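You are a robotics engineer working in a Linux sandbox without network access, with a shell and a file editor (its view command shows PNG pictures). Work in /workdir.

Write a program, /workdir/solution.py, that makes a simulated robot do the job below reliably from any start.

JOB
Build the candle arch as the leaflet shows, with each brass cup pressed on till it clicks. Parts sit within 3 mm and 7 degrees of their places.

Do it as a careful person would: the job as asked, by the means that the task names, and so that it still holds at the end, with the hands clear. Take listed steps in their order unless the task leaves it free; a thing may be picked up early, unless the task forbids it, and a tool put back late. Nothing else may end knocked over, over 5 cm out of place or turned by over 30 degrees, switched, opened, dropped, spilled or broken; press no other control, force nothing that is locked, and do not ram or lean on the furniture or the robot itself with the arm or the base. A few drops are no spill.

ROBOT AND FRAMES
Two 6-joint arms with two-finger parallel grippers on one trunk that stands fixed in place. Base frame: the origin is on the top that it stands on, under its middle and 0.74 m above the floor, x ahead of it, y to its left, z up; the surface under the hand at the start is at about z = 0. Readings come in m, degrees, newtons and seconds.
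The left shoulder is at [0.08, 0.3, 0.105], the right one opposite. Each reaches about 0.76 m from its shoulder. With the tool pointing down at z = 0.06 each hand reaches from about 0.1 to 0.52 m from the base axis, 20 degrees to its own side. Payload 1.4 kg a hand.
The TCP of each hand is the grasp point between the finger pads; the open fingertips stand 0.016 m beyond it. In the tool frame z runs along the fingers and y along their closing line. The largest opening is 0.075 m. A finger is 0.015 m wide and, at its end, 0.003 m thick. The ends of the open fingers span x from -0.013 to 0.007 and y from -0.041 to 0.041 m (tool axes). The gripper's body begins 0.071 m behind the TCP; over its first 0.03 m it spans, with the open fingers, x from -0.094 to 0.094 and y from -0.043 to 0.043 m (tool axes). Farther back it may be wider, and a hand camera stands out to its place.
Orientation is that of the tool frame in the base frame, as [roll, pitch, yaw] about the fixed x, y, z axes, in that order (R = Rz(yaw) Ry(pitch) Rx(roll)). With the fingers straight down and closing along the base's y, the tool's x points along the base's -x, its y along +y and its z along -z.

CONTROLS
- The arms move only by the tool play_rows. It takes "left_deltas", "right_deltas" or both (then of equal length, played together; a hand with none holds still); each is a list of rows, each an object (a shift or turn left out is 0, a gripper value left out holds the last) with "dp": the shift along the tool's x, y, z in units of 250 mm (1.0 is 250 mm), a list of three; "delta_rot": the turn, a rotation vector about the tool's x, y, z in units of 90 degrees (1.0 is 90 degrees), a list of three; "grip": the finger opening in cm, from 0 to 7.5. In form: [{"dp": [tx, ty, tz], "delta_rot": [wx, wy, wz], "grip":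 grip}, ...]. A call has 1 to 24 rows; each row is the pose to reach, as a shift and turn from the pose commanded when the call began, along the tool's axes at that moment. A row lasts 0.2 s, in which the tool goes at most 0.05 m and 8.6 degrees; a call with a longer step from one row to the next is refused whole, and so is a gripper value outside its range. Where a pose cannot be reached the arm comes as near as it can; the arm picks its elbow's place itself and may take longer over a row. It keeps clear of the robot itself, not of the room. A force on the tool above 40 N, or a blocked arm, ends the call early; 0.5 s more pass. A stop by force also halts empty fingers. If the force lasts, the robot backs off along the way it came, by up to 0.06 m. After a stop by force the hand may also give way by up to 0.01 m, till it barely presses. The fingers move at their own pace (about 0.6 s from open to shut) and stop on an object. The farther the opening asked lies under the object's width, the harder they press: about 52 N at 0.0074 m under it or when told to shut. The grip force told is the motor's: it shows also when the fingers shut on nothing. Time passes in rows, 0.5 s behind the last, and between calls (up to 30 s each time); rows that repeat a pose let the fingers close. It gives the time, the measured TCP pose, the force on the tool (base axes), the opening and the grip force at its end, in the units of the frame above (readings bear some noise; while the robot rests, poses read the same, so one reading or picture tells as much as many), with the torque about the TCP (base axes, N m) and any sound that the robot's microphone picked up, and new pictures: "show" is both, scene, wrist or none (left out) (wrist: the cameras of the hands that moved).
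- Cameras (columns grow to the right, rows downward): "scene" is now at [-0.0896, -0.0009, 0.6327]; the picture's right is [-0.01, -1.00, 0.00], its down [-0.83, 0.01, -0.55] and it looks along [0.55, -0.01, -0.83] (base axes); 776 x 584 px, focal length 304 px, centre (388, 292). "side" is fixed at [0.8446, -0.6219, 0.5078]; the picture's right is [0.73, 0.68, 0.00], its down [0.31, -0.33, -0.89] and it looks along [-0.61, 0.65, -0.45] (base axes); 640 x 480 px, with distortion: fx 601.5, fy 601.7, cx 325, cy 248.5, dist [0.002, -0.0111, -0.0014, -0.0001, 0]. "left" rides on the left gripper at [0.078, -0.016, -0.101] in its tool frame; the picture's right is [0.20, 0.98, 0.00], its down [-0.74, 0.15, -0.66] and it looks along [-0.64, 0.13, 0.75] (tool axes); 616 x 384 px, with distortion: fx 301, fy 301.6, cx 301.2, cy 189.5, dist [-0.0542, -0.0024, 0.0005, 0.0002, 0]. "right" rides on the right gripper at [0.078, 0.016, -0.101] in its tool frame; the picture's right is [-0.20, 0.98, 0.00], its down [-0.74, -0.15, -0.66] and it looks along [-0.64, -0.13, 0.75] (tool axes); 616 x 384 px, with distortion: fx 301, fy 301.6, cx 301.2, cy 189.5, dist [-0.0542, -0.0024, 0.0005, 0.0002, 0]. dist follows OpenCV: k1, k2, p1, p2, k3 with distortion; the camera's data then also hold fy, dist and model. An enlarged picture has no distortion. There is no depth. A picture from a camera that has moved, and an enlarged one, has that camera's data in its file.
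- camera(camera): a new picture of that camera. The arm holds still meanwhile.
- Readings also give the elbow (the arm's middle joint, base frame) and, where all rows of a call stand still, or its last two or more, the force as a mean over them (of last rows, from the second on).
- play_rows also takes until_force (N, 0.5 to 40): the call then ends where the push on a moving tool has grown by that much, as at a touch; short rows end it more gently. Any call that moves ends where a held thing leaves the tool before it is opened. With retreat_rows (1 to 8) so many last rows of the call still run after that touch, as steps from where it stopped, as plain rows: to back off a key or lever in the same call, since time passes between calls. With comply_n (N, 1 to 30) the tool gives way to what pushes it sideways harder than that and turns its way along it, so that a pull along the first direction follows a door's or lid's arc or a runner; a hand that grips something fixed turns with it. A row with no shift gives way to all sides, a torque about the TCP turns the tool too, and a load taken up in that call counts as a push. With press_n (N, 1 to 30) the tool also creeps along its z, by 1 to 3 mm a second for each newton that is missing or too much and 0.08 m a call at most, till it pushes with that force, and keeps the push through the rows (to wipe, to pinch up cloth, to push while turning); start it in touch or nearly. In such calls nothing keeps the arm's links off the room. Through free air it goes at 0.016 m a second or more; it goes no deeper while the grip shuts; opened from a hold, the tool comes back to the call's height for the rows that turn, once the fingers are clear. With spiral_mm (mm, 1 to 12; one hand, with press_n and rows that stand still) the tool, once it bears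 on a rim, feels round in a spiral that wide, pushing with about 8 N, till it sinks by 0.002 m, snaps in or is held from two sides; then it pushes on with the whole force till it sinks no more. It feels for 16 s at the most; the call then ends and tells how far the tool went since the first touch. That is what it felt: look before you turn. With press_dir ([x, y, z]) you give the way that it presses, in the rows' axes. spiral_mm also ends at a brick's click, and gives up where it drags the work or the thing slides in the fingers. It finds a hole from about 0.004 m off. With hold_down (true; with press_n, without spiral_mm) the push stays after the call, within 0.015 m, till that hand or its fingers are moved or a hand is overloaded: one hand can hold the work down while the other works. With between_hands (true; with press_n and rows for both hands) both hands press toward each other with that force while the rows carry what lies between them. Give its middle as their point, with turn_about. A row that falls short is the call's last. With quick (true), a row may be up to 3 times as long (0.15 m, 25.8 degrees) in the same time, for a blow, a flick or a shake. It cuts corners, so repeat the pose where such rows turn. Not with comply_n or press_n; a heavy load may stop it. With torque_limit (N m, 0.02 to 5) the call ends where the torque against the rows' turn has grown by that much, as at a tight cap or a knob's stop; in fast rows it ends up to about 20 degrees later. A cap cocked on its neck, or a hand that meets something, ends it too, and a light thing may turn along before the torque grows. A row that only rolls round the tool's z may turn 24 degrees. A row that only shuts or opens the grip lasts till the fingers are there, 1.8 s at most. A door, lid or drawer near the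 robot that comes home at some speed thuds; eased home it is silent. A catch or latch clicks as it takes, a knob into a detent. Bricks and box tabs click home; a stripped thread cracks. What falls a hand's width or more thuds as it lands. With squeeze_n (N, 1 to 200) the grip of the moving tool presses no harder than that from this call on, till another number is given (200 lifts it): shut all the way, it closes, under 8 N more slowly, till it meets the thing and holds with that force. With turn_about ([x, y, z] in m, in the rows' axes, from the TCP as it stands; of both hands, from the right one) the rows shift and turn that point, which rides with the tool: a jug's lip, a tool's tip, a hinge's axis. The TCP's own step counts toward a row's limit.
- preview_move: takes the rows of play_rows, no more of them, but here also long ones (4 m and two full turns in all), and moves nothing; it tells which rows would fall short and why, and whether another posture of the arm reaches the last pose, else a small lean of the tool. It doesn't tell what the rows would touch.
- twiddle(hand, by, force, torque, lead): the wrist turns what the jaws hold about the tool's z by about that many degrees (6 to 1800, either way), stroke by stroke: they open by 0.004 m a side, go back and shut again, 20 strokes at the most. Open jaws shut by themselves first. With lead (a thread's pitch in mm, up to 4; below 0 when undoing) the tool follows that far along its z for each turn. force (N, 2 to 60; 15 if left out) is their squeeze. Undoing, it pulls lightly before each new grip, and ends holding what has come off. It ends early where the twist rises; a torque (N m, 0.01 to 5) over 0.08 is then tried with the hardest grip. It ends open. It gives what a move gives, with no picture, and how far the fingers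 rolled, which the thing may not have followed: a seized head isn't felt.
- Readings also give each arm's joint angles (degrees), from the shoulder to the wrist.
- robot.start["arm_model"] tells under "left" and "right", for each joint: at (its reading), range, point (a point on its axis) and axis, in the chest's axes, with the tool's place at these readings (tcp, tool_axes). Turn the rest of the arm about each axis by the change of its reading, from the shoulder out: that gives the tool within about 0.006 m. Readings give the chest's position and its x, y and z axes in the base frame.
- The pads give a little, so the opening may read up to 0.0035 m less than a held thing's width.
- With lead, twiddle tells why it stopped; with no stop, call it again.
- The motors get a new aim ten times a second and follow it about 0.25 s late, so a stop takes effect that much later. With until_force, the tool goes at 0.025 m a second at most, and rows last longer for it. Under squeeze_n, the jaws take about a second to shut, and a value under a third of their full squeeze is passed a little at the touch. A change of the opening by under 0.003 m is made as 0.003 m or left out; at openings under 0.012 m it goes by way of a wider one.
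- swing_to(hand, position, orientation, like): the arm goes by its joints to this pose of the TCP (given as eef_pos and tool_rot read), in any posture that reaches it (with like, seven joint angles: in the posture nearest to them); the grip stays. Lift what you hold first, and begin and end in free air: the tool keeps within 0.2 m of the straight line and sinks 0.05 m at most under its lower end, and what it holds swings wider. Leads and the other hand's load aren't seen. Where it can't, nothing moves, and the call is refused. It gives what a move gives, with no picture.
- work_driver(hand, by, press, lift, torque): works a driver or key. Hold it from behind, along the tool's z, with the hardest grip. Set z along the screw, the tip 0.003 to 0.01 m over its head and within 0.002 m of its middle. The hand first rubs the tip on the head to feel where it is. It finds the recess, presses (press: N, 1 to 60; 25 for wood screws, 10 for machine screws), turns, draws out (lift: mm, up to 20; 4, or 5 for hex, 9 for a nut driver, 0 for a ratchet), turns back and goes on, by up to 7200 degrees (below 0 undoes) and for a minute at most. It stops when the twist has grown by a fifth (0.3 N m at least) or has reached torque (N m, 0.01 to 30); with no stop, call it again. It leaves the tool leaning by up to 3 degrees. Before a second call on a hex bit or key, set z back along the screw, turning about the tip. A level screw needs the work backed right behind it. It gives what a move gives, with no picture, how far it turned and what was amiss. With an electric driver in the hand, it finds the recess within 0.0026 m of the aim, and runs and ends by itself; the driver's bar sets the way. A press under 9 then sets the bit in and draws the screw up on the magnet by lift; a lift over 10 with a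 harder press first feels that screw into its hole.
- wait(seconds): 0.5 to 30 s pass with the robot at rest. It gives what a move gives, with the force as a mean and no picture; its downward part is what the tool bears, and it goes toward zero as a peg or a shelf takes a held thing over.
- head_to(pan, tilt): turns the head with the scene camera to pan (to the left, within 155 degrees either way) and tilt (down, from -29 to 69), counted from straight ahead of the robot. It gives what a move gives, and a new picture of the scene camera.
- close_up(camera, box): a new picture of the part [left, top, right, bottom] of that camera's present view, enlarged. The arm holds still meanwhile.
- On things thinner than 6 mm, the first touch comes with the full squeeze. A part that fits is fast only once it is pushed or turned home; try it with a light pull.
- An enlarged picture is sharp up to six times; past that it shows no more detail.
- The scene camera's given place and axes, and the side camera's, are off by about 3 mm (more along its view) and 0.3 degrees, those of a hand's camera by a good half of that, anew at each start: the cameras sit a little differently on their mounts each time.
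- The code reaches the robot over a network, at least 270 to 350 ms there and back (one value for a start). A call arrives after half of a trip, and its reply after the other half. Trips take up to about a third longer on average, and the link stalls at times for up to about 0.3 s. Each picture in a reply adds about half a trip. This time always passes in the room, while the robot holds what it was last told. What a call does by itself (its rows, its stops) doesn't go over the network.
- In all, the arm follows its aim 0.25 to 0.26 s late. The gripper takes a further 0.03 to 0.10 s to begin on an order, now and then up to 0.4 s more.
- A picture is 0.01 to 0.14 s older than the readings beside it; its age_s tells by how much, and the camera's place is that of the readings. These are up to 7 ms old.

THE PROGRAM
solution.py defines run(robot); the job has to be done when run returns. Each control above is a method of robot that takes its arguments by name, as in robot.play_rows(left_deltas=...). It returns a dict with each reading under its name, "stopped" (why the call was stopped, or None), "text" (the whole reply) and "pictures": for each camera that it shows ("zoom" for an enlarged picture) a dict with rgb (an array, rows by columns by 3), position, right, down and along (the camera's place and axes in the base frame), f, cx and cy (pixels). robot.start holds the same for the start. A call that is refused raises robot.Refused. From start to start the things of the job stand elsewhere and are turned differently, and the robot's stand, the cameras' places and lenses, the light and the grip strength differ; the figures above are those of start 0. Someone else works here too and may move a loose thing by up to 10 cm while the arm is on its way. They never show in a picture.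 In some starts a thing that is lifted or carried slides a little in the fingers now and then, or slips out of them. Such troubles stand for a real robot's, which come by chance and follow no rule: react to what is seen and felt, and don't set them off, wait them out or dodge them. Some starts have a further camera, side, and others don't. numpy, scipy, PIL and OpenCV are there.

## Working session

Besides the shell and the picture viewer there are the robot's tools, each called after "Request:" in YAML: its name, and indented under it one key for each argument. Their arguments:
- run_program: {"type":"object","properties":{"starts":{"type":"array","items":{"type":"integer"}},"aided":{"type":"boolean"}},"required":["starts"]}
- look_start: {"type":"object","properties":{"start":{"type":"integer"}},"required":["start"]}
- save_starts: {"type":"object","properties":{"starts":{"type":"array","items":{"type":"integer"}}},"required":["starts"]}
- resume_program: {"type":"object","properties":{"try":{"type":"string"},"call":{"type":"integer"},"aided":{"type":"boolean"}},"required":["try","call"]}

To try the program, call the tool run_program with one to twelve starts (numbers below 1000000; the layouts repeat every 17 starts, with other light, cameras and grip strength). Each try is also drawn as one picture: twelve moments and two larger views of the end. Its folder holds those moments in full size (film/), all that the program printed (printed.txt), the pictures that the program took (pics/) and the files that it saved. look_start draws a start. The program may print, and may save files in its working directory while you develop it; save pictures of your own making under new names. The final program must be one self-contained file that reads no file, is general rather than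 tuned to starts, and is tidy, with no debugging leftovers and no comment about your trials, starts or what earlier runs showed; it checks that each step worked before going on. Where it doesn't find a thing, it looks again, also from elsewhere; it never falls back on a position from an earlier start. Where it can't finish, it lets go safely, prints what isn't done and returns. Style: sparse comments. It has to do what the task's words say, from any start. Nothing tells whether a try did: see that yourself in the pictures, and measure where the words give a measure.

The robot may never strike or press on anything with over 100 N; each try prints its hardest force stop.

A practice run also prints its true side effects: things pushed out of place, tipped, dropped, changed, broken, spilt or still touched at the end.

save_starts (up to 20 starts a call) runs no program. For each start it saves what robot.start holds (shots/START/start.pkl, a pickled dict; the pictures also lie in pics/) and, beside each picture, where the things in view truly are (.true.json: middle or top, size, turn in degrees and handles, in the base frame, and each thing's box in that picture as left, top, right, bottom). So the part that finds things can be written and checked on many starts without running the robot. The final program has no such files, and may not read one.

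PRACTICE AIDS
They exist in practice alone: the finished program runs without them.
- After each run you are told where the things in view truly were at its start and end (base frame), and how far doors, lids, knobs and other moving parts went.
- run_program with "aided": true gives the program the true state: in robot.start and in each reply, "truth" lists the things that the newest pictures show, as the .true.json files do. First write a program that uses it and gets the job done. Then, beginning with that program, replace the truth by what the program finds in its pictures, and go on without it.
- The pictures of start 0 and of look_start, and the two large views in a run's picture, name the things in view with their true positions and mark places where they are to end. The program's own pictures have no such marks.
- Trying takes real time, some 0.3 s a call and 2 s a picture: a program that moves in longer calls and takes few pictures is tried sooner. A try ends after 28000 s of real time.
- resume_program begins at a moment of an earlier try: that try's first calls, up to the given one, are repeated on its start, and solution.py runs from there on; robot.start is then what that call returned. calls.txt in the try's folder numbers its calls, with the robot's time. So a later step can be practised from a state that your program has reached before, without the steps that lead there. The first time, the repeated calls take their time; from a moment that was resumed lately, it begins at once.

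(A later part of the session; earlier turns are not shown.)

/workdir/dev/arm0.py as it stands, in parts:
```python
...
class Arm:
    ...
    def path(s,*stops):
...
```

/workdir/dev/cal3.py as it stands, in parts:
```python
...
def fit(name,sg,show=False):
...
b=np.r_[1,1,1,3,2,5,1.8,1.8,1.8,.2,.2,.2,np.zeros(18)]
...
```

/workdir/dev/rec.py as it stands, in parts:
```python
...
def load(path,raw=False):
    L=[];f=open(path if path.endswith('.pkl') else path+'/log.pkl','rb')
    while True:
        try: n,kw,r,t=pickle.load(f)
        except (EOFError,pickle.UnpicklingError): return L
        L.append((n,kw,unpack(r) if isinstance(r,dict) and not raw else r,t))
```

```bash
cd /workdir && cat dev/cal1.py dev/cal2.py dev/cal3.py dev/mv.py dev/layouts.py; python3 dev/cal3.py; python3 dev/layouts.py
```

```text
import sys,time;sys.path.insert(0,'/workdir/dev')
from data import *
import pickle
K=np.array([1,1,1,DEG,DEG,DEG])
FOOT_T=[('green',1,block(0,0,290,75,28)),('wood',1,ring(345,130,12))]
TRAY_T=[('slate',1,block(0,0,225,195,8)),('wood',.7,ring(265,235,4))]
def stock(tray):
    if tray.shape is WOOD_TRAY: return [Thing(s,shift(*p,8),parent=tray,sunk=14) for s,p in zip((HEART,STAR,HEART,TALL),PLATE_HOLDERS+COLUMN_HOLDERS)]
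    return [Thing(CANDLE,shift(*p,8),parent=tray,sunk=14) for p in CANDLE_HOLDERS]
def survey(run,verbose=True):
    L=load(run);cal=Cal();V=all_views(L,cal);t0=time.time()
    base={h:inverse(forward(SIDE[h],read_q(L[0][2],h)))@given(L[0][2]['pictures'][h]) for h in SIDE}
    for v in V:
        if v.cam!='scene': v.base=frame(base[v.cam][:3,:3],camera_mount(SIDE[v.cam])[:3,3])
    S=[v for v in V if v.cam=='scene'];tiles=S[1:]
    def tried(shape,pose):
        t=Thing(shape,pose,wobble(6,0,0,2));th=[t]+(stock(t) if shape is not FOOT else [])
        f=Fit(tiles,th,[t.error]).refine(6,3,1.5)
        return (f.share(colour='hole') if shape is FOOT else np.mean([f.share(x) for x in th])),th
    p,sc=locate(S[0],FOOT_T);r=sorted([tried(FOOT,p@turn(Z,a)) for a in (0,np.pi)],key=lambda x:-x[0]);th=r[0][1];out=[(sc,r[0][0],r[1][0])]
    ap=[p]
    for k in range(2):
        p,sc=locate(S[0],TRAY_T,ap);ap.append(p)
        r=sorted([tried(s,p@turn(Z,a)) for s in (WOOD_TRAY,CANDLE_TRAY) for a in (0,np.pi)],key=lambda x:-x[0]);th+=r[0][1];out.append((sc,r[0][0],r[1][0]))
    t1=time.time();un=[cal.scene]+[t.error for t in th]
    Fit(tiles,th,un).refine(2,1)
    fing=[];allv=list(tiles)
    for h in SIDE:
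        H=[v for v in V if v.cam==h and v.f<400]
        Fit(H,th,[cal.zero[h]]).search(14,7,3)
        u=[cal.zero[h],cal.mount[h]]+[v.parent.error for v in H];un+=u
        f=Fit(H,th,u).refine(5,3);allv+=H
    t2=time.time()
    f=Fit(allv,th,un).refine(3,2,1.2,.8);t3=time.time()
    T={t.shape:t for t in true_things(L)}
    err=[offset(T[t.shape].pose,t.pose)[[0,1,5]]/K[[0,1,5]] for t in th if t.parent is None]
    if verbose: print(run[-7:],np.array(out).round(2).tolist(),'%.1f %.1f %.1f'%(t1-t0,t2-t1,t3-t2),'err',*err,'\n    share',np.array([f.share(view=v) for v in allv]),'post',np.std([v.parent.error.value/K for v in allv[3:]],0))
    return L,cal,V,th,allv,un
if __name__=='__main__':
  for run in sorted(glob.glob('runs/010_start*')):
    L,cal,V,th,allv,un=survey(run);res={}
    for h in SIDE:
        m1=cal.mount[h].value.copy();H=[v for v in V if v.cam==h];cal.mount[h].value[:]=0
        Fit(H,[t for v in H for t in v.cover[:2]],[cal.mount[h]]).refine(3,1.5,.7,.5)
        print('   ',h,'zero',cal.zero[h].value/DEG,'mount',m1/K,'fing',cal.mount[h].value/K);res[h]=(m1,cal.mount[h].value.copy());cal.mount[h].value=m1
    pickle.dump(res,open(run+'/mounts.pkl','wb'))
import sys,time;sys.path.insert(0,'/workdir/dev')
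from cal1 import *
out={}
for run in sorted(glob.glob('runs/010_start*')):
    L=load(run);cal=Cal();V=all_views(L,cal);th=true_things(L)
    base={h:inverse(forward(SIDE[h],read_q(L[0][2],h)))@given(L[0][2]['pictures'][h]) for h in SIDE}
    for t in th: t.error=wobble(.35,0,0,.35)
    tiles=[v for v in V if v.tag=='tile']
    Fit(tiles,th,[cal.scene]).search(4,2).refine(3,1.5);Fit(tiles,th,[cal.scene]+[t.error for t in th]).refine(1.5,1,.7)
    sh=[]
    for v in V:
        if v.cam=='scene' or v.f>400: continue
        v.base=frame(base[v.cam][:3,:3],camera_mount(SIDE[v.cam])[:3,3]);po=v.parent
        po.zero=Unknown(*np.array([1,1,1,3,2,5])*DEG);po.error=wobble(2,2,.3,.3)
        Fit([v],th,[po.zero]).search(14,7,3);f=Fit([v],th,[po.zero,po.error]).refine(5,3,2,1.2,.8)
        sh.append(f.share())
        out.setdefault((run[9:],v.cam),[]).append(dict(q=po.read,base=v.base,pose=v.pose,cov=f.doubt(v),share=f.share(),tag=v.tag,zero=po.zero.value))
    print(run[-7:],cal.scene.value/K,np.array(sh))
pickle.dump(out,open('dev/cal2.pkl','wb'))
import sys;sys.path.insert(0,'/workdir/dev')
from data import *
import pickle
K=np.array([1,1,1,DEG,DEG,DEG]);D=pickle.load(open('dev/cal2.pkl','rb'))
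def torque(side,q):
    F=chain(side,q);m=[(1.3,point(F[1],0,0,130)),(1.0,point(F[2],130,0,50)),(.45,point(F[3],50,0,0)),(.4,point(F[4],30,0,0)),(.75,point(F[6],-30,0,-80))]
    return np.array([sum(mm*9.81*np.cross(p-F[j][:3,3],[0,0,-1])@F[j][:3,JOINT_AXES[j]] for mm,p in m[max(0,j-1):]) for j in range(6)])/1000
def fit(name,sg,show=False):
    R=[];Xs=[]
    for (s,h),V in D.items():
        V=[v for v in V if v['share']>.6];side=SIDE[h]
        for v in V: v['t']=torque(side,v['q'])
        def err(x,v):
            x=x*sg;q=v['q']+x[:6]*DEG+x[18:24]*DEG*v['t']+x[24:30]*(v['q']-np.array([0,0,0,1.2,0,0]))
            return offset(v['pose'],nudged(shift(*arm_base(side)),x[12:18]*K)@shift(*-arm_base(side))@forward(side,q)@nudged(v['base'],x[6:12]*K))
        W=[np.linalg.inv(np.linalg.cholesky(v['cov']+np.diag((np.array([.6,.6,.6,.12,.12,.12])*K)**2))) for v in V]
        r=least_squares(lambda x:np.r_[np.concatenate([w@err(x,v) for w,v in zip(W,V)]),x],np.zeros(30))
        R+=[err(r.x,v)/K for v in V];Xs.append(r.x*sg)
    R=np.array(R);Xs=np.array(Xs);print(name,'rms',np.sqrt((R**2).mean(0)));u=sg>0
    if show: print('  L mean',Xs[0::2].mean(0)[u],'\n  R mean',Xs[1::2].mean(0)[u],'\n  std   ',Xs.std(0)[u])
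    return Xs
b=np.r_[1,1,1,3,2,5,1.8,1.8,1.8,.2,.2,.2,np.zeros(18)]
if __name__=='__main__':
    fit('base',b,1)
    s=b.copy();s[12:15]=5;fit('+shift',s,1)
    s=b.copy();s[15:17]=.5;fit('+tilt',s,1)
    s=b.copy();s[19:24]=[.2,.2,1,1,1];fit('+sag',s,1)
    s=b.copy();s[24:30]=.02;fit('+gain',s,1)
import sys,cv2,numpy as np
def montage(ims,cols,out,scale=1,labels=None):
    ims=[cv2.resize(i,None,fx=scale,fy=scale,interpolation=cv2.INTER_AREA if scale<1 else cv2.INTER_CUBIC) for i in ims]
    h=max(i.shape[0] for i in ims);w=max(i.shape[1] for i in ims)
    rows=(len(ims)+cols-1)//cols
    M=np.zeros((rows*h,cols*w,3),np.uint8)
    for k,i in enumerate(ims):
        i=i.copy()
        if labels: cv2.putText(i,str(labels[k]),(4,16),0,.55,(0,255,255),2)
        M[k//cols*h:k//cols*h+i.shape[0],k%cols*w:k%cols*w+i.shape[1]]=i
    cv2.imwrite(out,M)
if __name__=='__main__':
    fs=sys.argv[3:]
    montage([cv2.imread(f) for f in fs],int(sys.argv[1]),'/workdir/dev/m.png',float(sys.argv[2]),[f.split('/')[-1][:-4] for f in fs])
import json,glob,pickle,numpy as np,cv2,os
for s in range(17):
    things={}
    for f in glob.glob(f'shots/{s}/pics/*.true.json'):
        for t in json.load(open(f))['things']:
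            things[(t['name'],tuple(t['centre']))]=t
    st=pickle.load(open(f'shots/{s}/start.pkl','rb'))
    print('START',s,list(st['pictures']), st['left_eef_pos'],st['right_eef_pos'],st['head pan, tilt'], st['pictures']['scene']['position'], st['pictures']['scene']['f'],st['pictures']['scene']['rgb'].shape, st['pictures']['left']['rgb'].shape,st['pictures']['left']['f'])
    for k,t in sorted(things.items()):
        print('   ',t['name'][:14],t['centre'],t['yaw'],t['tilt'],t['foot_top_z'][0],end=';')
    print()
base rms [3.23 3.73 2.23 0.45 0.43 0.19]
  L mean [-0.13  0.49 -0.03  0.39  0.51 -0.03 -0.82  0.45  0.27 -0.12 -0.14 -0.01] 
  R mean [ 1.09 -1.11  0.87 -1.7  -0.72  1.11  0.96  0.84  0.55 -0.07 -0.32 -0.02] 
  std    [1.26 1.55 1.19 1.97 1.66 2.66 1.74 1.34 3.36 0.14 0.17 0.04]
+shift rms [0.96 0.64 1.28 0.39 0.33 0.19]
  L mean [-0.    0.39 -0.66  1.13  0.5   0.09 -0.7   0.49 -0.6  -0.09 -0.14 -0.01  0.7  -1.29 -3.82] 
  R mean [ -0.     0.5   -0.79  -1.91  -0.34   0.04   0.15   1.49  -2.05   0.    -0.16  -0.04 -11.71   0.15  -2.29] 
  std    [ 0.38  0.62  0.75  2.72  1.5   2.8   1.4   1.31  1.21  0.09  0.1   0.04 11.32  2.4   2.  ]
+tilt rms [1.77 2.49 1.48 0.4  0.3  0.18]
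  L mean [ 0.21  0.82  0.09  0.22  0.11  0.23 -1.13  0.86 -0.02 -0.03 -0.11 -0.02  0.24 -0.62] 
  R mean [ 0.51  0.02  1.06 -2.13  0.02  0.71  0.21  0.78  0.36 -0.07 -0.17 -0.02  0.14 -1.54] 
  std    [0.75 0.91 1.03 2.08 1.32 2.7  1.56 1.26 2.51 0.12 0.11 0.04 0.24 0.93]
+sag rms [2.82 3.66 1.54 0.41 0.4  0.19]
  L mean [-0.14 -0.14 -0.37  0.29  0.5  -0.04 -1.05  0.53  0.35 -0.11 -0.11 -0.01  0.08  0.08  0.28  0.32  0.22] 
  R mean [ 1.1  -2.64  0.07 -1.65 -0.71  1.1   0.56  0.84  0.91 -0.11 -0.18 -0.02  0.18  0.19 -0.43  1.1  -0.06] 
  std    [1.27 2.23 0.86 1.82 1.66 2.66 1.65 1.33 2.97 0.15 0.16 0.04 0.12 0.13 0.88 0.71 0.35]
+gain rms [2.3  2.6  1.68 0.39 0.39 0.39]
  L mean [-0.18  0.33 -0.    0.48  0.52 -0.05 -0.95  0.49  0.43 -0.09 -0.13 -0.01 -0.    0.01 -0.   -0.01 -0.   -0.  ] 
  R mean [ 0.85 -1.67  0.92 -1.6  -0.65  1.05  0.42  0.95  1.64 -0.06 -0.24 -0.02  0.01  0.04  0.02  0.   -0.02  0.  ] 
  std    [1.1  1.7  1.15 1.95 1.65 2.64 1.67 1.26 2.37 0.15 0.13 0.04 0.01 0.03 0.02 0.02 0.02 0.  ]
START 0 ['scene', 'right', 'left', 'side'] [0.399, 0.2972, 0.1361] [0.397, -0.2974, 0.1315] [-0.8, 56.6] [-0.0896 -0.0009  0.6327] 304.0 (584, 776, 3) (384, 616, 3) 301.0
    arch candle [0.412, -0.379, 0.052] -93.0 0 0.008;    arch candle [0.414, -0.331, 0.052] -93.0 0 0.008;    arch candle [0.417, -0.283, 0.052] -93.0 0 0.008;    arch candle [0.419, -0.235, 0.052] -93.0 0 0.008;    arch candle [0.422, -0.187, 0.052] -93.0 0 0.008;    brass candle c [0.16, -0.371, 0.014] -97.0 0 0.0;    brass candle c [0.279, -0.194, 0.022] -93.0 0 0.008;    candle arch fo [0.35, 0.021, 0.014] -85.0 0 0.0;    medium column [0.328, 0.192, 0.029] 3.0 54 -0.003;    medium column [0.367, 0.265, 0.047] 146.0 0 0.008;    short column [0.239, 0.215, 0.027] 50.0 0 0.0;    short column [0.396,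 0.473, 0.027] 143.0 0 0.0;    tall column [0.34, 0.345, 0.06] -90.0 0 0.008;    wooden heart [0.272, 0.265, 0.034] -90.0 0 0.008;    wooden heart [0.272, 0.425, 0.034] -90.0 0 0.008;    wooden star [0.272, 0.345, 0.039] -90.0 0 0.008;
START 1 ['scene', 'right', 'left', 'side'] [0.3989, 0.2974, 0.1265] [0.3972, -0.298, 0.1315] [-8.2, 52.2] [-0.0859 -0.0107  0.6383] 377.2 (584, 776, 3) (384, 616, 3) 301.0
    arch candle [0.41, -0.481, 0.052] -90.0 0 0.008;    arch candle [0.41, -0.433, 0.052] -90.0 0 0.008;    arch candle [0.41, -0.385, 0.052] -90.0 0 0.008;    arch candle [0.41, -0.337, 0.052] -90.0 0 0.008;    arch candle [0.41, -0.289, 0.052] -90.0 0 0.008;    brass candle c [0.195, -0.34, 0.014] -128.0 0 0.0;    brass candle c [0.255, -0.267, 0.022] -113.0 0 0.008;    candle arch fo [0.324, -0.069, 0.014] -93.0 0 0.0;    medium column [0.419, 0.128, 0.039] -140.0 0 0.0;    medium column [0.421, 0.371, 0.047] 133.0 0 0.008;    short column [0.356, 0.226, 0.035] 132.0 0 0.008;    short column [0.363, 0.326, 0.035] -6.0 0 0.008;    tall column [0.335, 0.283, 0.06] -90.0 0 0.008;    wooden heart [0.267, 0.203, 0.034] -90.0 0 0.008;    wooden heart [0.267, 0.363, 0.034] -90.0 0 0.008;    wooden star [0.267, 0.283, 0.039] -90.0 0 0.008;
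START 2 ['scene', 'right', 'left', 'side'] [0.3985, 0.2973, 0.1263] [0.1577, -0.5384, 0.131] [-20.4, 58.4] [-0.0959 -0.0238  0.6304] 317.8 (584, 776, 3) (384, 616, 3) 301.0
    arch candle [0.41, -0.581, 0.052] -90.0 0 0.008;    arch candle [0.41, -0.533, 0.052] -90.0 0 0.008;    arch candle [0.41, -0.485, 0.052] -90.0 0 0.008;    arch candle [0.41, -0.437, 0.052] -90.0 0 0.008;    arch candle [0.41, -0.389, 0.052] -90.0 0 0.008;    brass candle c [0.11, -0.454, 0.014] 88.0 0 0.0;    brass candle c [0.268, -0.403, 0.022] -90.0 0 0.008;    candle arch fo [0.287, -0.16, 0.014] -38.0 0 0.0;    medium column [0.384, 0.075, 0.047] 159.0 0 0.008;    medium column [0.418, 0.138, 0.047] 20.0 0 0.008;    short column [0.34, 0.06, 0.035] -90.0 0 0.008;    short column [0.485, 0.252, 0.011] -91.0 90 -0.004;    tall column [0.34, 0.145, 0.06] -90.0 0 0.008;    wooden heart [0.272, 0.065, 0.034] -90.0 0 0.008;    wooden heart [0.272, 0.225, 0.034] -90.0 0 0.008;    wooden star [0.272, 0.145, 0.039] -90.0 0 0.008;
START 3 ['scene', 'right', 'left', 'side'] [0.3992, 0.2974, 0.122] [0.3977, -0.2977, 0.1313] [4.2, 59.4] [-0.0929  0.0049  0.6293] 342.4 (584, 776, 3) (384, 616, 3) 301.0
    arch candle [0.41, -0.381, 0.052] -90.0 0 0.008;    arch candle [0.41, -0.333, 0.052] -90.0 0 0.008;    arch candle [0.41, -0.285, 0.052] -90.0 0 0.008;    arch candle [0.41, -0.237, 0.052] -90.0 0 0.008;    arch candle [0.41, -0.189, 0.052] -90.0 0 0.008;    brass candle c [0.214, -0.357, 0.014] 114.0 0 0.0;    brass candle c [0.236, -0.191, 0.022] -54.0 0 0.008;    candle arch fo [0.293, 0.02, 0.014] 178.0 0 0.0;    medium column [0.246, 0.215, 0.039] -106.0 0 0.0;    medium column [0.423, 0.445, 0.047] -69.0 0 0.008;    short column [0.313, 0.447, 0.035] 31.0 0 0.008;    short column [0.387, 0.346, 0.035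] -168.0 0 0.008;    tall column [0.34, 0.345, 0.06] -90.0 0 0.008;    wooden heart [0.272, 0.265, 0.034] -90.0 0 0.008;    wooden heart [0.272, 0.425, 0.034] -90.0 0 0.008;    wooden star [0.272, 0.345, 0.039] -90.0 0 0.008;
START 4 ['scene', 'right', 'left', 'side'] [0.3992, 0.2974, 0.1238] [0.3993, -0.2975, 0.1311] [4.4, 53.2] [-0.0863  0.0057  0.6369] 293.8 (584, 776, 3) (384, 616, 3) 301.0
    arch candle [0.41, -0.381, 0.052] -90.0 0 0.008;    arch candle [0.41, -0.333, 0.052] -90.0 0 0.008;    arch candle [0.41, -0.285, 0.052] -90.0 0 0.008;    arch candle [0.41, -0.237, 0.052] -90.0 0 0.008;    arch candle [0.41, -0.189, 0.052] -90.0 0 0.008;    brass candle c [0.243, -0.289, 0.022] 38.0 0 0.008;    brass candle c [0.256, -0.17, 0.022] 76.0 0 0.008;    candle arch fo [0.287, -0.001, 0.014] -172.0 0 0.0;    medium column [0.337, 0.401, 0.047] 145.0 0 0.008;    medium column [0.409, 0.271, 0.047] 114.0 0 0.008;    short column [0.352, 0.317, 0.035] -106.0 0 0.008;    short column [0.375, 0.214, 0.027] -31.0 0 0.0;    tall column [0.341, 0.36, 0.06] -93.0 0 0.008;    wooden heart [0.268, 0.284, 0.034] -93.0 0 0.008;    wooden heart [0.278, 0.444, 0.034] -93.0 0 0.008;    wooden star [0.273, 0.364, 0.039] -93.0 0 0.008;
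START 5 ['scene', 'right', 'left', 'side'] [0.3995, 0.2974, 0.1117] [0.3992, -0.2975, 0.1312] [4.8, 54.8] [-0.0879  0.0061  0.6349] 359.8 (584, 776, 3) (384, 616, 3) 301.0
    arch candle [0.41, -0.381, 0.052] -90.0 0 0.008;    arch candle [0.41, -0.333, 0.052] -90.0 0 0.008;    arch candle [0.41, -0.285, 0.052] -90.0 0 0.008;    arch candle [0.41, -0.237, 0.052] -90.0 0 0.008;    arch candle [0.41, -0.189, 0.052] -90.0 0 0.008;    brass candle c [0.181, -0.306, 0.014] 130.0 0 0.0;    brass candle c [0.324, -0.168, 0.022] -148.0 0 0.008;    candle arch fo [0.341, 0.042, 0.014] -94.0 0 0.0;    medium column [0.411, 0.345, 0.047] -170.0 0 0.008;    medium column [0.437, 0.433, 0.047] 41.0 0 0.008;    short column [0.228, 0.47, 0.027] 173.0 0 0.0;    short column [0.395, 0.23, 0.035] 19.0 0 0.008;    tall column [0.34, 0.345, 0.06] -90.0 0 0.008;    wooden heart [0.272, 0.265, 0.034] -90.0 0 0.008;    wooden heart [0.272, 0.425, 0.034] -90.0 0 0.008;    wooden star [0.272, 0.345, 0.039] -90.0 0 0.008;
START 6 ['scene', 'right', 'left', 'side'] [0.3992, 0.2979, 0.1205] [0.1584, -0.5389, 0.1292] [-9.1, 47.8] [-0.082  -0.0125  0.6442] 343.8 (584, 776, 3) (384, 616, 3) 301.0
    arch candle [0.41, -0.581, 0.052] -90.0 0 0.008;    arch candle [0.41, -0.533, 0.052] -90.0 0 0.008;    arch candle [0.41, -0.485, 0.052] -90.0 0 0.008;    arch candle [0.41, -0.437, 0.052] -90.0 0 0.008;    arch candle [0.41, -0.389, 0.052] -90.0 0 0.008;    brass candle c [0.233, -0.355, 0.014] -86.0 0 0.0;    brass candle c [0.246, -0.515, 0.022] -100.0 0 0.008;    candle arch fo [0.343, -0.173, 0.014] -100.0 0 0.0;    medium column [0.245, 0.227, 0.047] 161.0 0 0.008;    medium column [0.401, 0.152, 0.047] 132.0 0 0.008;    short column [0.399, 0.227, 0.035] 81.0 0 0.008;    short column [0.471, 0.296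, 0.011] -19.0 90 -0.005;    tall column [0.343, 0.146, 0.06] -93.0 0 0.008;    wooden heart [0.27, 0.07, 0.034] -93.0 0 0.008;    wooden heart [0.279, 0.229, 0.034] -93.0 0 0.008;    wooden star [0.275, 0.15, 0.039] -93.0 0 0.008;
START 7 ['scene', 'right', 'left', 'side'] [0.1771, 0.5314, 0.1317] [0.3988, -0.2973, 0.131] [10.8, 58.8] [-0.0933  0.0128  0.6299] 322.9 (584, 776, 3) (384, 616, 3) 301.0
    arch candle [0.41, -0.281, 0.052] -90.0 0 0.008;    arch candle [0.41, -0.233, 0.052] -90.0 0 0.008;    arch candle [0.41, -0.185, 0.052] -90.0 0 0.008;    arch candle [0.41, -0.137, 0.052] -90.0 0 0.008;    arch candle [0.41, -0.089, 0.052] -90.0 0 0.008;    brass candle c [0.268, -0.185, 0.022] -90.0 0 0.008;    brass candle c [0.291, -0.082, 0.022] -166.0 0 0.008;    candle arch fo [0.322, 0.143, 0.014] -90.0 0 0.0;    medium column [0.287, 0.604, 0.011] -172.0 90 -0.004;    medium column [0.343, 0.329, 0.047] 9.0 0 0.008;    short column [0.408, 0.449, 0.035] -95.0 0 0.008;    short column [0.413, 0.509, 0.035] 19.0 0 0.008;    tall column [0.34, 0.445, 0.06] -90.0 0 0.008;    wooden heart [0.272, 0.365, 0.034] -90.0 0 0.008;    wooden heart [0.272, 0.525, 0.034] -90.0 0 0.008;    wooden star [0.272, 0.445, 0.039] -90.0 0 0.008;
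START 8 ['scene', 'right', 'left', 'side'] [0.3991, 0.2976, 0.1256] [0.3989, -0.2973, 0.131] [6.3, 66.5] [-0.1016  0.0064  0.6214] 358.0 (584, 776, 3) (384, 616, 3) 301.0
    arch candle [0.41, -0.381, 0.052] -90.0 0 0.008;    arch candle [0.41, -0.333, 0.052] -90.0 0 0.008;    arch candle [0.41, -0.285, 0.052] -90.0 0 0.008;    arch candle [0.41, -0.237, 0.052] -90.0 0 0.008;    arch candle [0.41, -0.189, 0.052] -90.0 0 0.008;    brass candle c [0.155, -0.297, 0.014] 111.0 0 0.0;    brass candle c [0.257, -0.182, 0.022] 144.0 0 0.008;    candle arch fo [0.295, 0.057, 0.014] 140.0 0 0.0;    medium column [0.313, 0.414, 0.047] 142.0 0 0.008;    medium column [0.389, 0.267, 0.047] 50.0 0 0.008;    short column [0.368, 0.395, 0.035] -15.0 0 0.008;    short column [0.413, 0.348, 0.035] 7.0 0 0.008;    tall column [0.34, 0.345, 0.06] -90.0 0 0.008;    wooden heart [0.272, 0.265, 0.034] -90.0 0 0.008;    wooden heart [0.272, 0.425, 0.034] -90.0 0 0.008;    wooden star [0.272, 0.345, 0.039] -90.0 0 0.008;
START 9 ['scene', 'right', 'left', 'side'] [0.2232, 0.5059, 0.1264] [0.3982, -0.298, 0.1311] [9.6, 56.5] [-0.0905  0.0117  0.6327] 343.8 (584, 776, 3) (384, 616, 3) 301.0
    arch candle [0.36, -0.331, 0.052] -90.0 0 0.008;    arch candle [0.36, -0.283, 0.052] -90.0 0 0.008;    arch candle [0.36, -0.235, 0.052] -90.0 0 0.008;    arch candle [0.36, -0.187, 0.052] -90.0 0 0.008;    arch candle [0.36, -0.139, 0.052] -90.0 0 0.008;    brass candle c [0.171, -0.216, 0.016] -96.0 25 -0.005;    brass candle c [0.233, -0.103, 0.017] -19.0 43 -0.012;    candle arch fo [0.288, 0.092, 0.014] -95.0 0 0.0;    medium column [0.261, 0.482, 0.047] -47.0 0 0.008;    medium column [0.406, 0.478, 0.039] 100.0 0 0.0;    short column [0.323, 0.282, 0.035] -171.0 0 0.008;    short column [0.347, 0.509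, 0.035] -5.0 0 0.008;    tall column [0.29, 0.395, 0.06] -90.0 0 0.008;    wooden heart [0.222, 0.315, 0.034] -90.0 0 0.008;    wooden heart [0.222, 0.475, 0.034] -90.0 0 0.008;    wooden star [0.222, 0.395, 0.039] -90.0 0 0.008;
START 10 ['scene', 'right', 'left', 'side'] [0.4001, 0.2973, 0.1156] [0.3977, -0.2979, 0.1296] [-1.7, 57.8] [-0.091  -0.0021  0.6312] 340.7 (584, 776, 3) (384, 616, 3) 301.0
    arch candle [0.41, -0.431, 0.052] -90.0 0 0.008;    arch candle [0.41, -0.383, 0.052] -90.0 0 0.008;    arch candle [0.41, -0.335, 0.052] -90.0 0 0.008;    arch candle [0.41, -0.287, 0.052] -90.0 0 0.008;    arch candle [0.41, -0.239, 0.052] -90.0 0 0.008;    brass candle c [0.217, -0.335, 0.014] 38.0 0 0.0;    brass candle c [0.227, -0.213, 0.017] 138.0 33 -0.007;    candle arch fo [0.291, -0.01, 0.014] -125.0 0 0.0;    medium column [0.369, 0.404, 0.047] 62.0 0 0.008;    medium column [0.405, 0.129, 0.011] 65.0 90 -0.004;    short column [0.273, 0.422, 0.027] 79.0 0 0.0;    short column [0.418, 0.207, 0.035] -32.0 0 0.008;    tall column [0.34, 0.295, 0.06] -90.0 0 0.008;    wooden heart [0.272, 0.215, 0.034] -90.0 0 0.008;    wooden heart [0.272, 0.375, 0.034] -90.0 0 0.008;    wooden star [0.272, 0.295, 0.039] -90.0 0 0.008;
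START 11 ['scene', 'right', 'left', 'side'] [0.1579, 0.5394, 0.1305] [0.3976, -0.2977, 0.1298] [29.0, 64.3] [-0.1062  0.0299  0.6238] 294.2 (584, 776, 3) (384, 616, 3) 301.0
    arch candle [0.4, 0.031, 0.052] -86.0 0 0.008;    arch candle [0.403, -0.017, 0.052] -86.0 0 0.008;    arch candle [0.407, -0.065, 0.052] -86.0 0 0.008;    arch candle [0.411, -0.113, 0.052] -86.0 0 0.008;    arch candle [0.415, -0.16, 0.052] -86.0 0 0.008;    brass candle c [0.091, -0.076, 0.014] 120.0 0 0.0;    brass candle c [0.259, 0.006, 0.022] -86.0 0 0.008;    candle arch fo [0.298, 0.219, 0.014] 134.0 0 0.0;    medium column [0.384, 0.469, 0.047] -3.0 0 0.008;    medium column [0.391, 0.427, 0.047] 41.0 0 0.008;    short column [0.369, 0.605, 0.035] 71.0 0 0.008;    short column [0.401, 0.65, 0.035] 83.0 0 0.008;    tall column [0.341, 0.541, 0.06] -96.0 0 0.008;    wooden heart [0.265, 0.469, 0.034] -96.0 0 0.008;    wooden heart [0.282, 0.628, 0.034] -96.0 0 0.008;    wooden star [0.274, 0.548, 0.039] -96.0 0 0.008;
START 12 ['scene', 'right', 'left', 'side'] [0.2032, 0.5189, 0.1252] [0.3991, -0.2977, 0.1311] [10.9, 59.4] [-0.0938  0.0128  0.6293] 322.6 (584, 776, 3) (384, 616, 3) 301.0
    arch candle [0.41, -0.281, 0.052] -90.0 0 0.008;    arch candle [0.41, -0.233, 0.052] -90.0 0 0.008;    arch candle [0.41, -0.185, 0.052] -90.0 0 0.008;    arch candle [0.41, -0.137, 0.052] -90.0 0 0.008;    arch candle [0.41, -0.089, 0.052] -90.0 0 0.008;    brass candle c [0.243, -0.21, 0.022] -179.0 0 0.008;    brass candle c [0.353, -0.095, 0.022] 43.0 0 0.008;    candle arch fo [0.329, 0.109, 0.014] 122.0 0 0.0;    medium column [0.332, 0.385, 0.047] 89.0 0 0.008;    medium column [0.394, 0.519, 0.047] 25.0 0 0.008;    short column [0.338, 0.331, 0.035] 22.0 0 0.008;    short column [0.453, 0.544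, 0.027] 67.0 0 0.0;    tall column [0.34, 0.445, 0.06] -90.0 0 0.008;    wooden heart [0.272, 0.365, 0.034] -90.0 0 0.008;    wooden heart [0.272, 0.525, 0.034] -90.0 0 0.008;    wooden star [0.272, 0.445, 0.039] -90.0 0 0.008;
START 13 ['scene', 'right', 'left', 'side'] [0.3983, 0.2974, 0.1319] [0.3983, -0.2976, 0.1311] [4.1, 54.8] [-0.0879  0.0051  0.6349] 358.9 (584, 776, 3) (384, 616, 3) 301.0
    arch candle [0.405, -0.231, 0.052] -87.0 0 0.008;    arch candle [0.408, -0.279, 0.052] -87.0 0 0.008;    arch candle [0.41, -0.327, 0.052] -87.0 0 0.008;    arch candle [0.412, -0.375, 0.052] -87.0 0 0.008;    arch candle [0.415, -0.423, 0.052] -87.0 0 0.008;    brass candle c [0.156, -0.318, 0.014] -33.0 0 0.0;    brass candle c [0.236, -0.23, 0.022] 68.0 0 0.008;    candle arch fo [0.348, -0.025, 0.014] -103.0 0 0.0;    medium column [0.32, 0.46, 0.011] 177.0 90 -0.004;    medium column [0.49, 0.444, 0.011] -14.0 90 -0.004;    short column [0.296, 0.164, 0.027] 6.0 0 0.0;    short column [0.39, 0.302, 0.035] -128.0 0 0.008;    tall column [0.332, 0.3, 0.06] -92.0 0 0.008;    wooden heart [0.26, 0.223, 0.034] -92.0 0 0.008;    wooden heart [0.267, 0.382, 0.034] -92.0 0 0.008;    wooden star [0.264, 0.302, 0.039] -92.0 0 0.008;
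START 14 ['scene', 'right', 'left', 'side'] [0.3986, 0.2977, 0.1262] [0.398, -0.2977, 0.1311] [5.1, 57.2] [-0.0904  0.0062  0.6319] 337.0 (584, 776, 3) (384, 616, 3) 301.0
    arch candle [0.41, -0.381, 0.052] -90.0 0 0.008;    arch candle [0.41, -0.333, 0.052] -90.0 0 0.008;    arch candle [0.41, -0.285, 0.052] -90.0 0 0.008;    arch candle [0.41, -0.237, 0.052] -90.0 0 0.008;    arch candle [0.41, -0.189, 0.052] -90.0 0 0.008;    brass candle c [0.236, -0.28, 0.022] -66.0 0 0.008;    brass candle c [0.242, -0.181, 0.022] 86.0 0 0.008;    candle arch fo [0.3, 0.129, 0.014] -9.0 0 0.0;    medium column [0.309, 0.422, 0.047] 11.0 0 0.008;    medium column [0.484, 0.438, 0.011] 89.0 90 -0.002;    short column [0.368, 0.299, 0.035] 155.0 0 0.008;    short column [0.374, 0.232, 0.035] -72.0 0 0.008;    tall column [0.34, 0.345, 0.06] -90.0 0 0.008;    wooden heart [0.272, 0.265, 0.034] -90.0 0 0.008;    wooden heart [0.272, 0.425, 0.034] -90.0 0 0.008;    wooden star [0.272, 0.345, 0.039] -90.0 0 0.008;
START 15 ['scene', 'right', 'left', 'side'] [0.399, 0.2976, 0.1271] [0.158, -0.5387, 0.1319] [-18.1, 63.5] [-0.1006 -0.0195  0.6246] 342.8 (584, 776, 3) (384, 616, 3) 301.0
    arch candle [0.413, -0.582, 0.052] -90.0 0 0.008;    arch candle [0.413, -0.534, 0.052] -90.0 0 0.008;    arch candle [0.413, -0.486, 0.052] -90.0 0 0.008;    arch candle [0.413, -0.438, 0.052] -90.0 0 0.008;    arch candle [0.414, -0.39, 0.052] -90.0 0 0.008;    brass candle c [0.253, -0.395, 0.022] -157.0 0 0.008;    brass candle c [0.261, -0.468, 0.022] -60.0 0 0.008;    candle arch fo [0.293, -0.167, 0.014] -74.0 0 0.0;    medium column [0.389, 0.092, 0.047] 124.0 0 0.008;    medium column [0.413, 0.235, 0.047] 130.0 0 0.008;    short column [0.226, 0.262, 0.027] -47.0 0 0.0;    short column [0.456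, 0.274, 0.027] -54.0 0 0.0;    tall column [0.34, 0.145, 0.06] -90.0 0 0.008;    wooden heart [0.272, 0.065, 0.034] -90.0 0 0.008;    wooden heart [0.272, 0.225, 0.034] -90.0 0 0.008;    wooden star [0.272, 0.145, 0.039] -90.0 0 0.008;
START 16 ['scene', 'right', 'left', 'side'] [0.21, 0.5155, 0.1363] [0.3977, -0.2972, 0.1319] [16.4, 56.5] [-0.0923  0.02    0.6328] 334.9 (584, 776, 3) (384, 616, 3) 301.0
    arch candle [0.41, -0.281, 0.052] -90.0 0 0.008;    arch candle [0.41, -0.233, 0.052] -90.0 0 0.008;    arch candle [0.41, -0.185, 0.052] -90.0 0 0.008;    arch candle [0.41, -0.137, 0.052] -90.0 0 0.008;    arch candle [0.41, -0.089, 0.052] -90.0 0 0.008;    brass candle c [0.164, -0.247, 0.014] 91.0 0 0.0;    brass candle c [0.222, -0.074, 0.017] -57.0 29 -0.008;    candle arch fo [0.337, 0.11, 0.014] -90.0 0 0.0;    medium column [0.391, 0.316, 0.039] 40.0 0 0.0;    medium column [0.392, 0.518, 0.047] -76.0 0 0.008;    short column [0.274, 0.304, 0.011] 132.0 90 -0.002;    short column [0.379, 0.455, 0.035] 102.0 0 0.008;    tall column [0.34, 0.445, 0.06] -90.0 0 0.008;    wooden heart [0.272, 0.365, 0.034] -90.0 0 0.008;    wooden heart [0.272, 0.525, 0.034] -90.0 0 0.008;    wooden star [0.272, 0.445, 0.039] -90.0 0 0.008;
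```

View /workdir/start0/pics/000_scene.png

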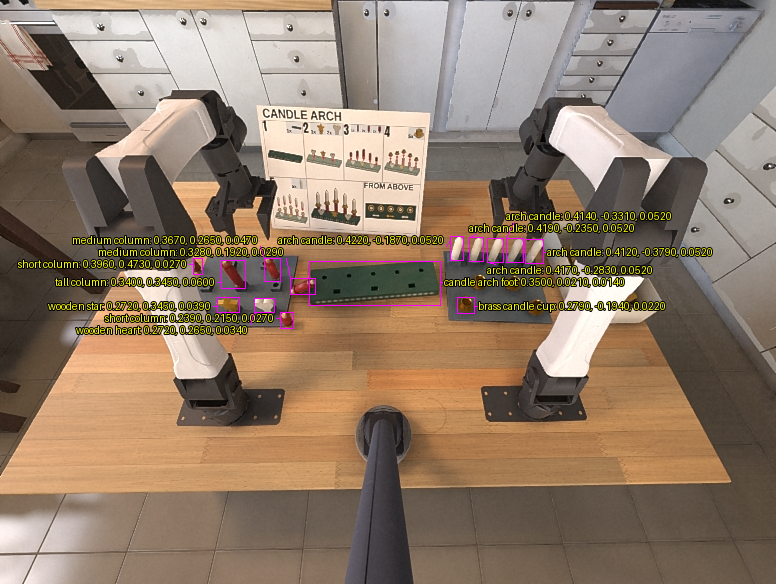

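View /workdir/start0/pics/000_side.png

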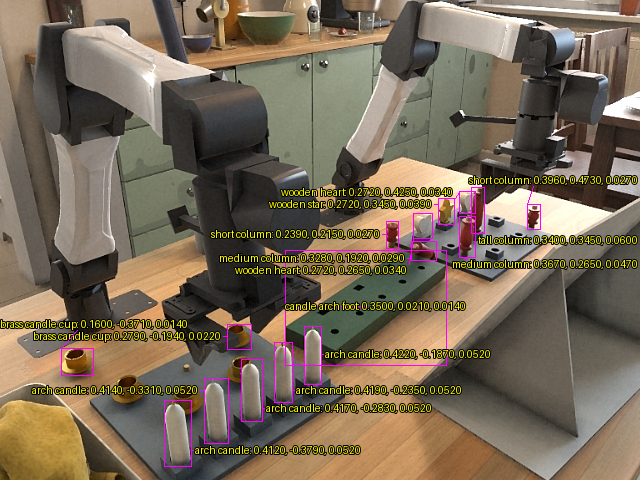

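```bash
cd /workdir && cat > dev/cal4.py <<'E'
import sys;sys.path.insert(0,'/workdir/dev')
from cal3 import *
s=b.copy();s[12:15]=(15,4,4);X_=fit('+shift',s,1)
for k,x in zip(D,X_): print(k,x[:6],x[12:15])
s2=s.copy();s2[15:18]=.5;fit('+shift+tilt',s2,1)
s2=s.copy();s2[19:24]=[.2,.2,1,1,1];fit('+shift+sag',s2,1)
s2=s.copy();s2[24:30]=.02;fit('+shift+gain',s2,1)
s2=s.copy();s2[24:30]=.02;s2[19:24]=[.2,.2,1,1,1];fit('+shift+gain+sag',s2,1)
E
python3 dev/cal4.py; python3 - <<'E'
import pickle
for s in (0,1,3,6):
    st=pickle.load(open(f'/workdir/shots/{s}/start.pkl','rb'))
    print(s,st['chest position'],{h:st['arm_model'][h] for h in ('right',)} if s<2 else '')
E
```

```text
+shift rms [0.96 0.62 1.28 0.38 0.33 0.19]
  L mean [-0.    0.38 -0.55  1.03  0.5   0.09 -0.69  0.49 -0.52 -0.09 -0.14 -0.01  0.67 -1.25 -3.31] 
  R mean [ -0.04   0.54  -0.74  -2.01  -0.33   0.01   0.14   1.51  -2.05   0.01  -0.16  -0.04 -12.08   0.12  -1.85] 
  std    [ 0.38  0.65  0.75  2.72  1.5   2.8   1.4   1.31  1.22  0.09  0.1   0.04 11.6   2.37  1.81]
('start0', 'left') [ 0.48  0.33 -0.36  0.9  -1.36  2.41] [ 1.85 -1.05 -4.02]
('start0', 'right') [-0.34  0.17 -0.53 -3.56  1.6   2.12] [-16.74  -3.14  -0.09]
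('start1', 'left') [-0.    0.87 -1.73  2.02  0.75  2.62] [ 0.44 -3.22 -8.  ]
('start1', 'right') [-0.11 -0.29  0.14 -1.89  0.32  5.1 ] [-8.22 -3.64 -1.39]
('start10', 'left') [ 0.26  0.44 -0.6   4.17  0.08 -1.89] [12.68 -1.08 -4.33]
('start10', 'right') [ 0.71  0.45 -0.58 -6.2  -1.96 -2.36] [-27.25   3.09  -0.89]
('start11', 'left') [ 0.06  0.15  0.05  0.22 -0.86  0.79] [-0.48  0.39 -1.85]
('start11', 'right') [-0.16  2.61 -2.2  -3.93 -1.55  2.47] [-28.97  -2.08  -1.42]
('start13', 'left') [ 0.77  0.5  -1.32 -0.69 -2.63  2.87] [-8.2   0.28 -4.19]
('start13', 'right') [ 0.43  0.54 -0.58 -0.45 -2.14 -0.22] [-5.43  2.96 -1.05]
('start14', 'left') [-0.59 -0.02  0.28  0.7   2.98 -1.18] [ 2.93 -4.31 -0.71]
('start14', 'right') [ 0.22  0.49 -1.32 -0.97 -1.26 -2.95] [-9.26  2.79 -3.99]
('start16', 'left') [-0.11  0.01  0.21 -1.17  0.29  2.23] [-4.8 -2.  -1.5]
('start16', 'right') [-0.56  0.65 -1.03 -2.69  1.27 -2.88] [-15.21   0.74  -0.96]
('start2', 'left') [ 0.16  0.98 -1.29 -0.93  0.77  0.19] [-11.04  -0.97  -2.93]
('start2', 'right') [-0.54 -0.32  0.34  4.17  1.72  1.67] [16.96 -1.01 -2.77]
('start3', 'left') [-0.21  0.26 -0.18  2.14  0.62  1.48] [ 6.58 -1.9  -3.58]
('start3', 'right') [ 0.24  0.4  -0.55 -1.73 -0.67 -1.94] [-9.98  1.75 -2.86]
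('start6', 'left') [-0.33  1.36 -1.85  2.82  3.04  1.83] [ 0.4  -3.4  -4.42]
('start6', 'right') [ 0.01  0.09 -0.41 -6.56  0.28  1.65] [-28.33  -3.06   0.62]
('start7', 'left') [-0.38 -0.33  0.45  0.55  1.28 -8.59] [ 3.04  3.68 -1.97]
('start7', 'right') [-0.55  1.57 -1.87  0.39 -0.1  -0.28] [-8.24  0.21 -3.62]
('start9', 'left') [-0.11 -0.   -0.29  1.61  1.04 -1.67] [ 4.61 -1.46 -2.22]
('start9', 'right') [ 0.2   0.08 -0.3  -0.66 -1.47 -2.31] [-4.35  2.87 -3.78]
+shift+tilt rms [0.77 0.45 0.75 0.14 0.18 0.17]
  L mean [-0.04  0.54  0.31  0.61  0.06 -0.06 -1.04  0.68 -0.21  0.01 -0.09 -0.01  4.93  0.31 -1.9   0.21 -1.03 -0.01] 
  R mean [-0.03  0.64 -0.07 -2.26  0.16  0.14 -0.06  1.32 -0.94 -0.01 -0.13 -0.03 -8.28 -0.89 -0.73 -0.1  -0.92 -0.01] 
  std    [ 0.31  0.45  0.33  2.64  1.35  2.81  1.39  1.25  0.8   0.08  0.08  0.03 11.64  2.23  1.22  0.21  0.4   0.08]
+shift+sag rms [1.02 0.61 1.17 0.31 0.31 0.18]
  L mean [-0.1  -0.54 -0.19  0.47  0.51 -0.   -0.71  0.55  0.22 -0.06 -0.12 -0.01  1.67 -1.27 -0.88  0.1   0.07  0.49  0.41  0.3 ] 
  R mean [ -0.08  -0.22  -0.58  -2.39  -0.31  -0.05   0.29   1.34  -0.27  -0.03  -0.06  -0.03 -11.97   0.76  -0.13   0.06   0.03   0.81   1.33  -0.2 ] 
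  std    [ 0.35  0.44  0.42  2.56  1.49  2.77  1.45  1.27  0.95  0.09  0.11  0.03 11.74  2.57  1.31  0.06  0.07  0.42  0.62  0.37]
+shift+gain rms [0.94 0.61 1.23 0.3  0.29 0.14]
  L mean [ 0.2  -0.05  0.18  0.81  0.51  0.16 -0.66  0.62  0.02 -0.04 -0.15 -0.01  1.67 -2.47 -1.44  0.    0.01 -0.01 -0.02 -0.   -0.  ] 
  R mean [ -0.38   0.12  -0.3   -2.    -0.27  -0.22   0.09   1.48  -0.25  -0.03  -0.17  -0.04 -12.25   1.81  -0.11   0.    -0.    -0.01  -0.02  -0.02   0.  ] 
  std    [ 0.51  0.32  0.45  2.57  1.49  2.84  1.44  1.27  0.86  0.09  0.1   0.04 11.59  3.46  1.39  0.    0.01  0.01  0.01  0.01  0.  ]
+shift+gain+sag rms [0.95 0.6  1.19 0.3  0.3  0.14]
  L mean [ 0.2  -0.38 -0.13  0.48  0.51  0.16 -0.59  0.63  0.01 -0.04 -0.11 -0.01  1.67 -2.44 -0.66  0.05  0.09  0.29  0.6   0.1   0.   -0.   -0.01 -0.01  0.   -0.  ] 
  R mean [ -0.4   -0.11  -0.48  -2.31  -0.26  -0.25   0.2    1.47  -0.22  -0.03  -0.11  -0.04 -12.49   1.82   0.38   0.04   0.05   0.43   0.75  -0.09   0.    -0.01  -0.01  -0.01  -0.01   0.  ] 
  std    [ 0.51  0.32  0.4   2.46  1.48  2.84  1.46  1.26  0.86  0.08  0.09  0.03 11.67  3.44  1.49  0.04  0.09  0.29  0.4   0.16  0.    0.01  0.01  0.01  0.01  0.  ]
0 [0.0, 0.0, 0.1049] {'right': {'at': [0.2, 24.91, 0.0, 72.65, 82.66, 89.66, 0.55], 'range': [[-148.0, 173.0], [-88.0, 118.0], [0.0, 0.0], [2.0, 175.0], [-88.0, 88.0], [2.0, 178.0], [-118.0, 118.0]], 'point': [[0.06, -0.3, -0.0409], [0.08, -0.2999, 0.0], [0.08, -0.2999, 0.0], [0.1912, -0.2995, 0.2395], [0.442, -0.2987, 0.2667], [0.4812, -0.2986, 0.1926], [0.4415, -0.2985, 0.1574]], 'axis': [[0.0, 0.0, 1.0], [-0.0034, 1.0, 0.0], [0.0, 0.0, 0.0], [-0.0034, 1.0, 0.0], [-0.0034, 1.0, 0.0], [-1.0, -0.0034, 0.0039], [-0.0039, 0.0059, -1.0]], 'slides': [False, False, False, False, False, False, False], 'tcp':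 [0.397, -0.2974, 0.0266], 'tool_axes': [[-1.0, 0.0061, 0.0039], [0.0062, 1.0, 0.0059], [-0.0039, 0.0059, -1.0]]}}
1 [0.0, -0.0, 0.105] {'right': {'at': [0.22, 24.85, 0.0, 72.77, 82.5, 89.7, -0.21], 'range': [[-148.0, 173.0], [-88.0, 118.0], [0.0, 0.0], [2.0, 175.0], [-88.0, 88.0], [2.0, 178.0], [-118.0, 118.0]], 'point': [[0.06, -0.3, -0.0409], [0.08, -0.2999, 0.0], [0.08, -0.2999, 0.0], [0.1909, -0.2995, 0.2396], [0.4417, -0.2985, 0.2666], [0.4811, -0.2984, 0.1925], [0.4415, -0.2984, 0.1573]], 'axis': [[0.0, 0.0, 1.0], [-0.0038, 1.0, 0.0], [0.0, 0.0, 0.0], [-0.0038, 1.0, 0.0], [-0.0038, 1.0, 0.0], [-1.0, -0.0038, 0.0022], [-0.0022, 0.0052, -1.0]], 'slides': [False, False, False, False, False, False, False], 'tcp': [0.3972, -0.298, 0.0264], 'tool_axes': [[-1.0, -0.0075, 0.0021], [-0.0075, 1.0, 0.0053], [-0.0022, 0.0052, -1.0]]}}
3 [0.0, -0.0001, 0.1051] 
6 [-0.0001, -0.0, 0.1051] 
```

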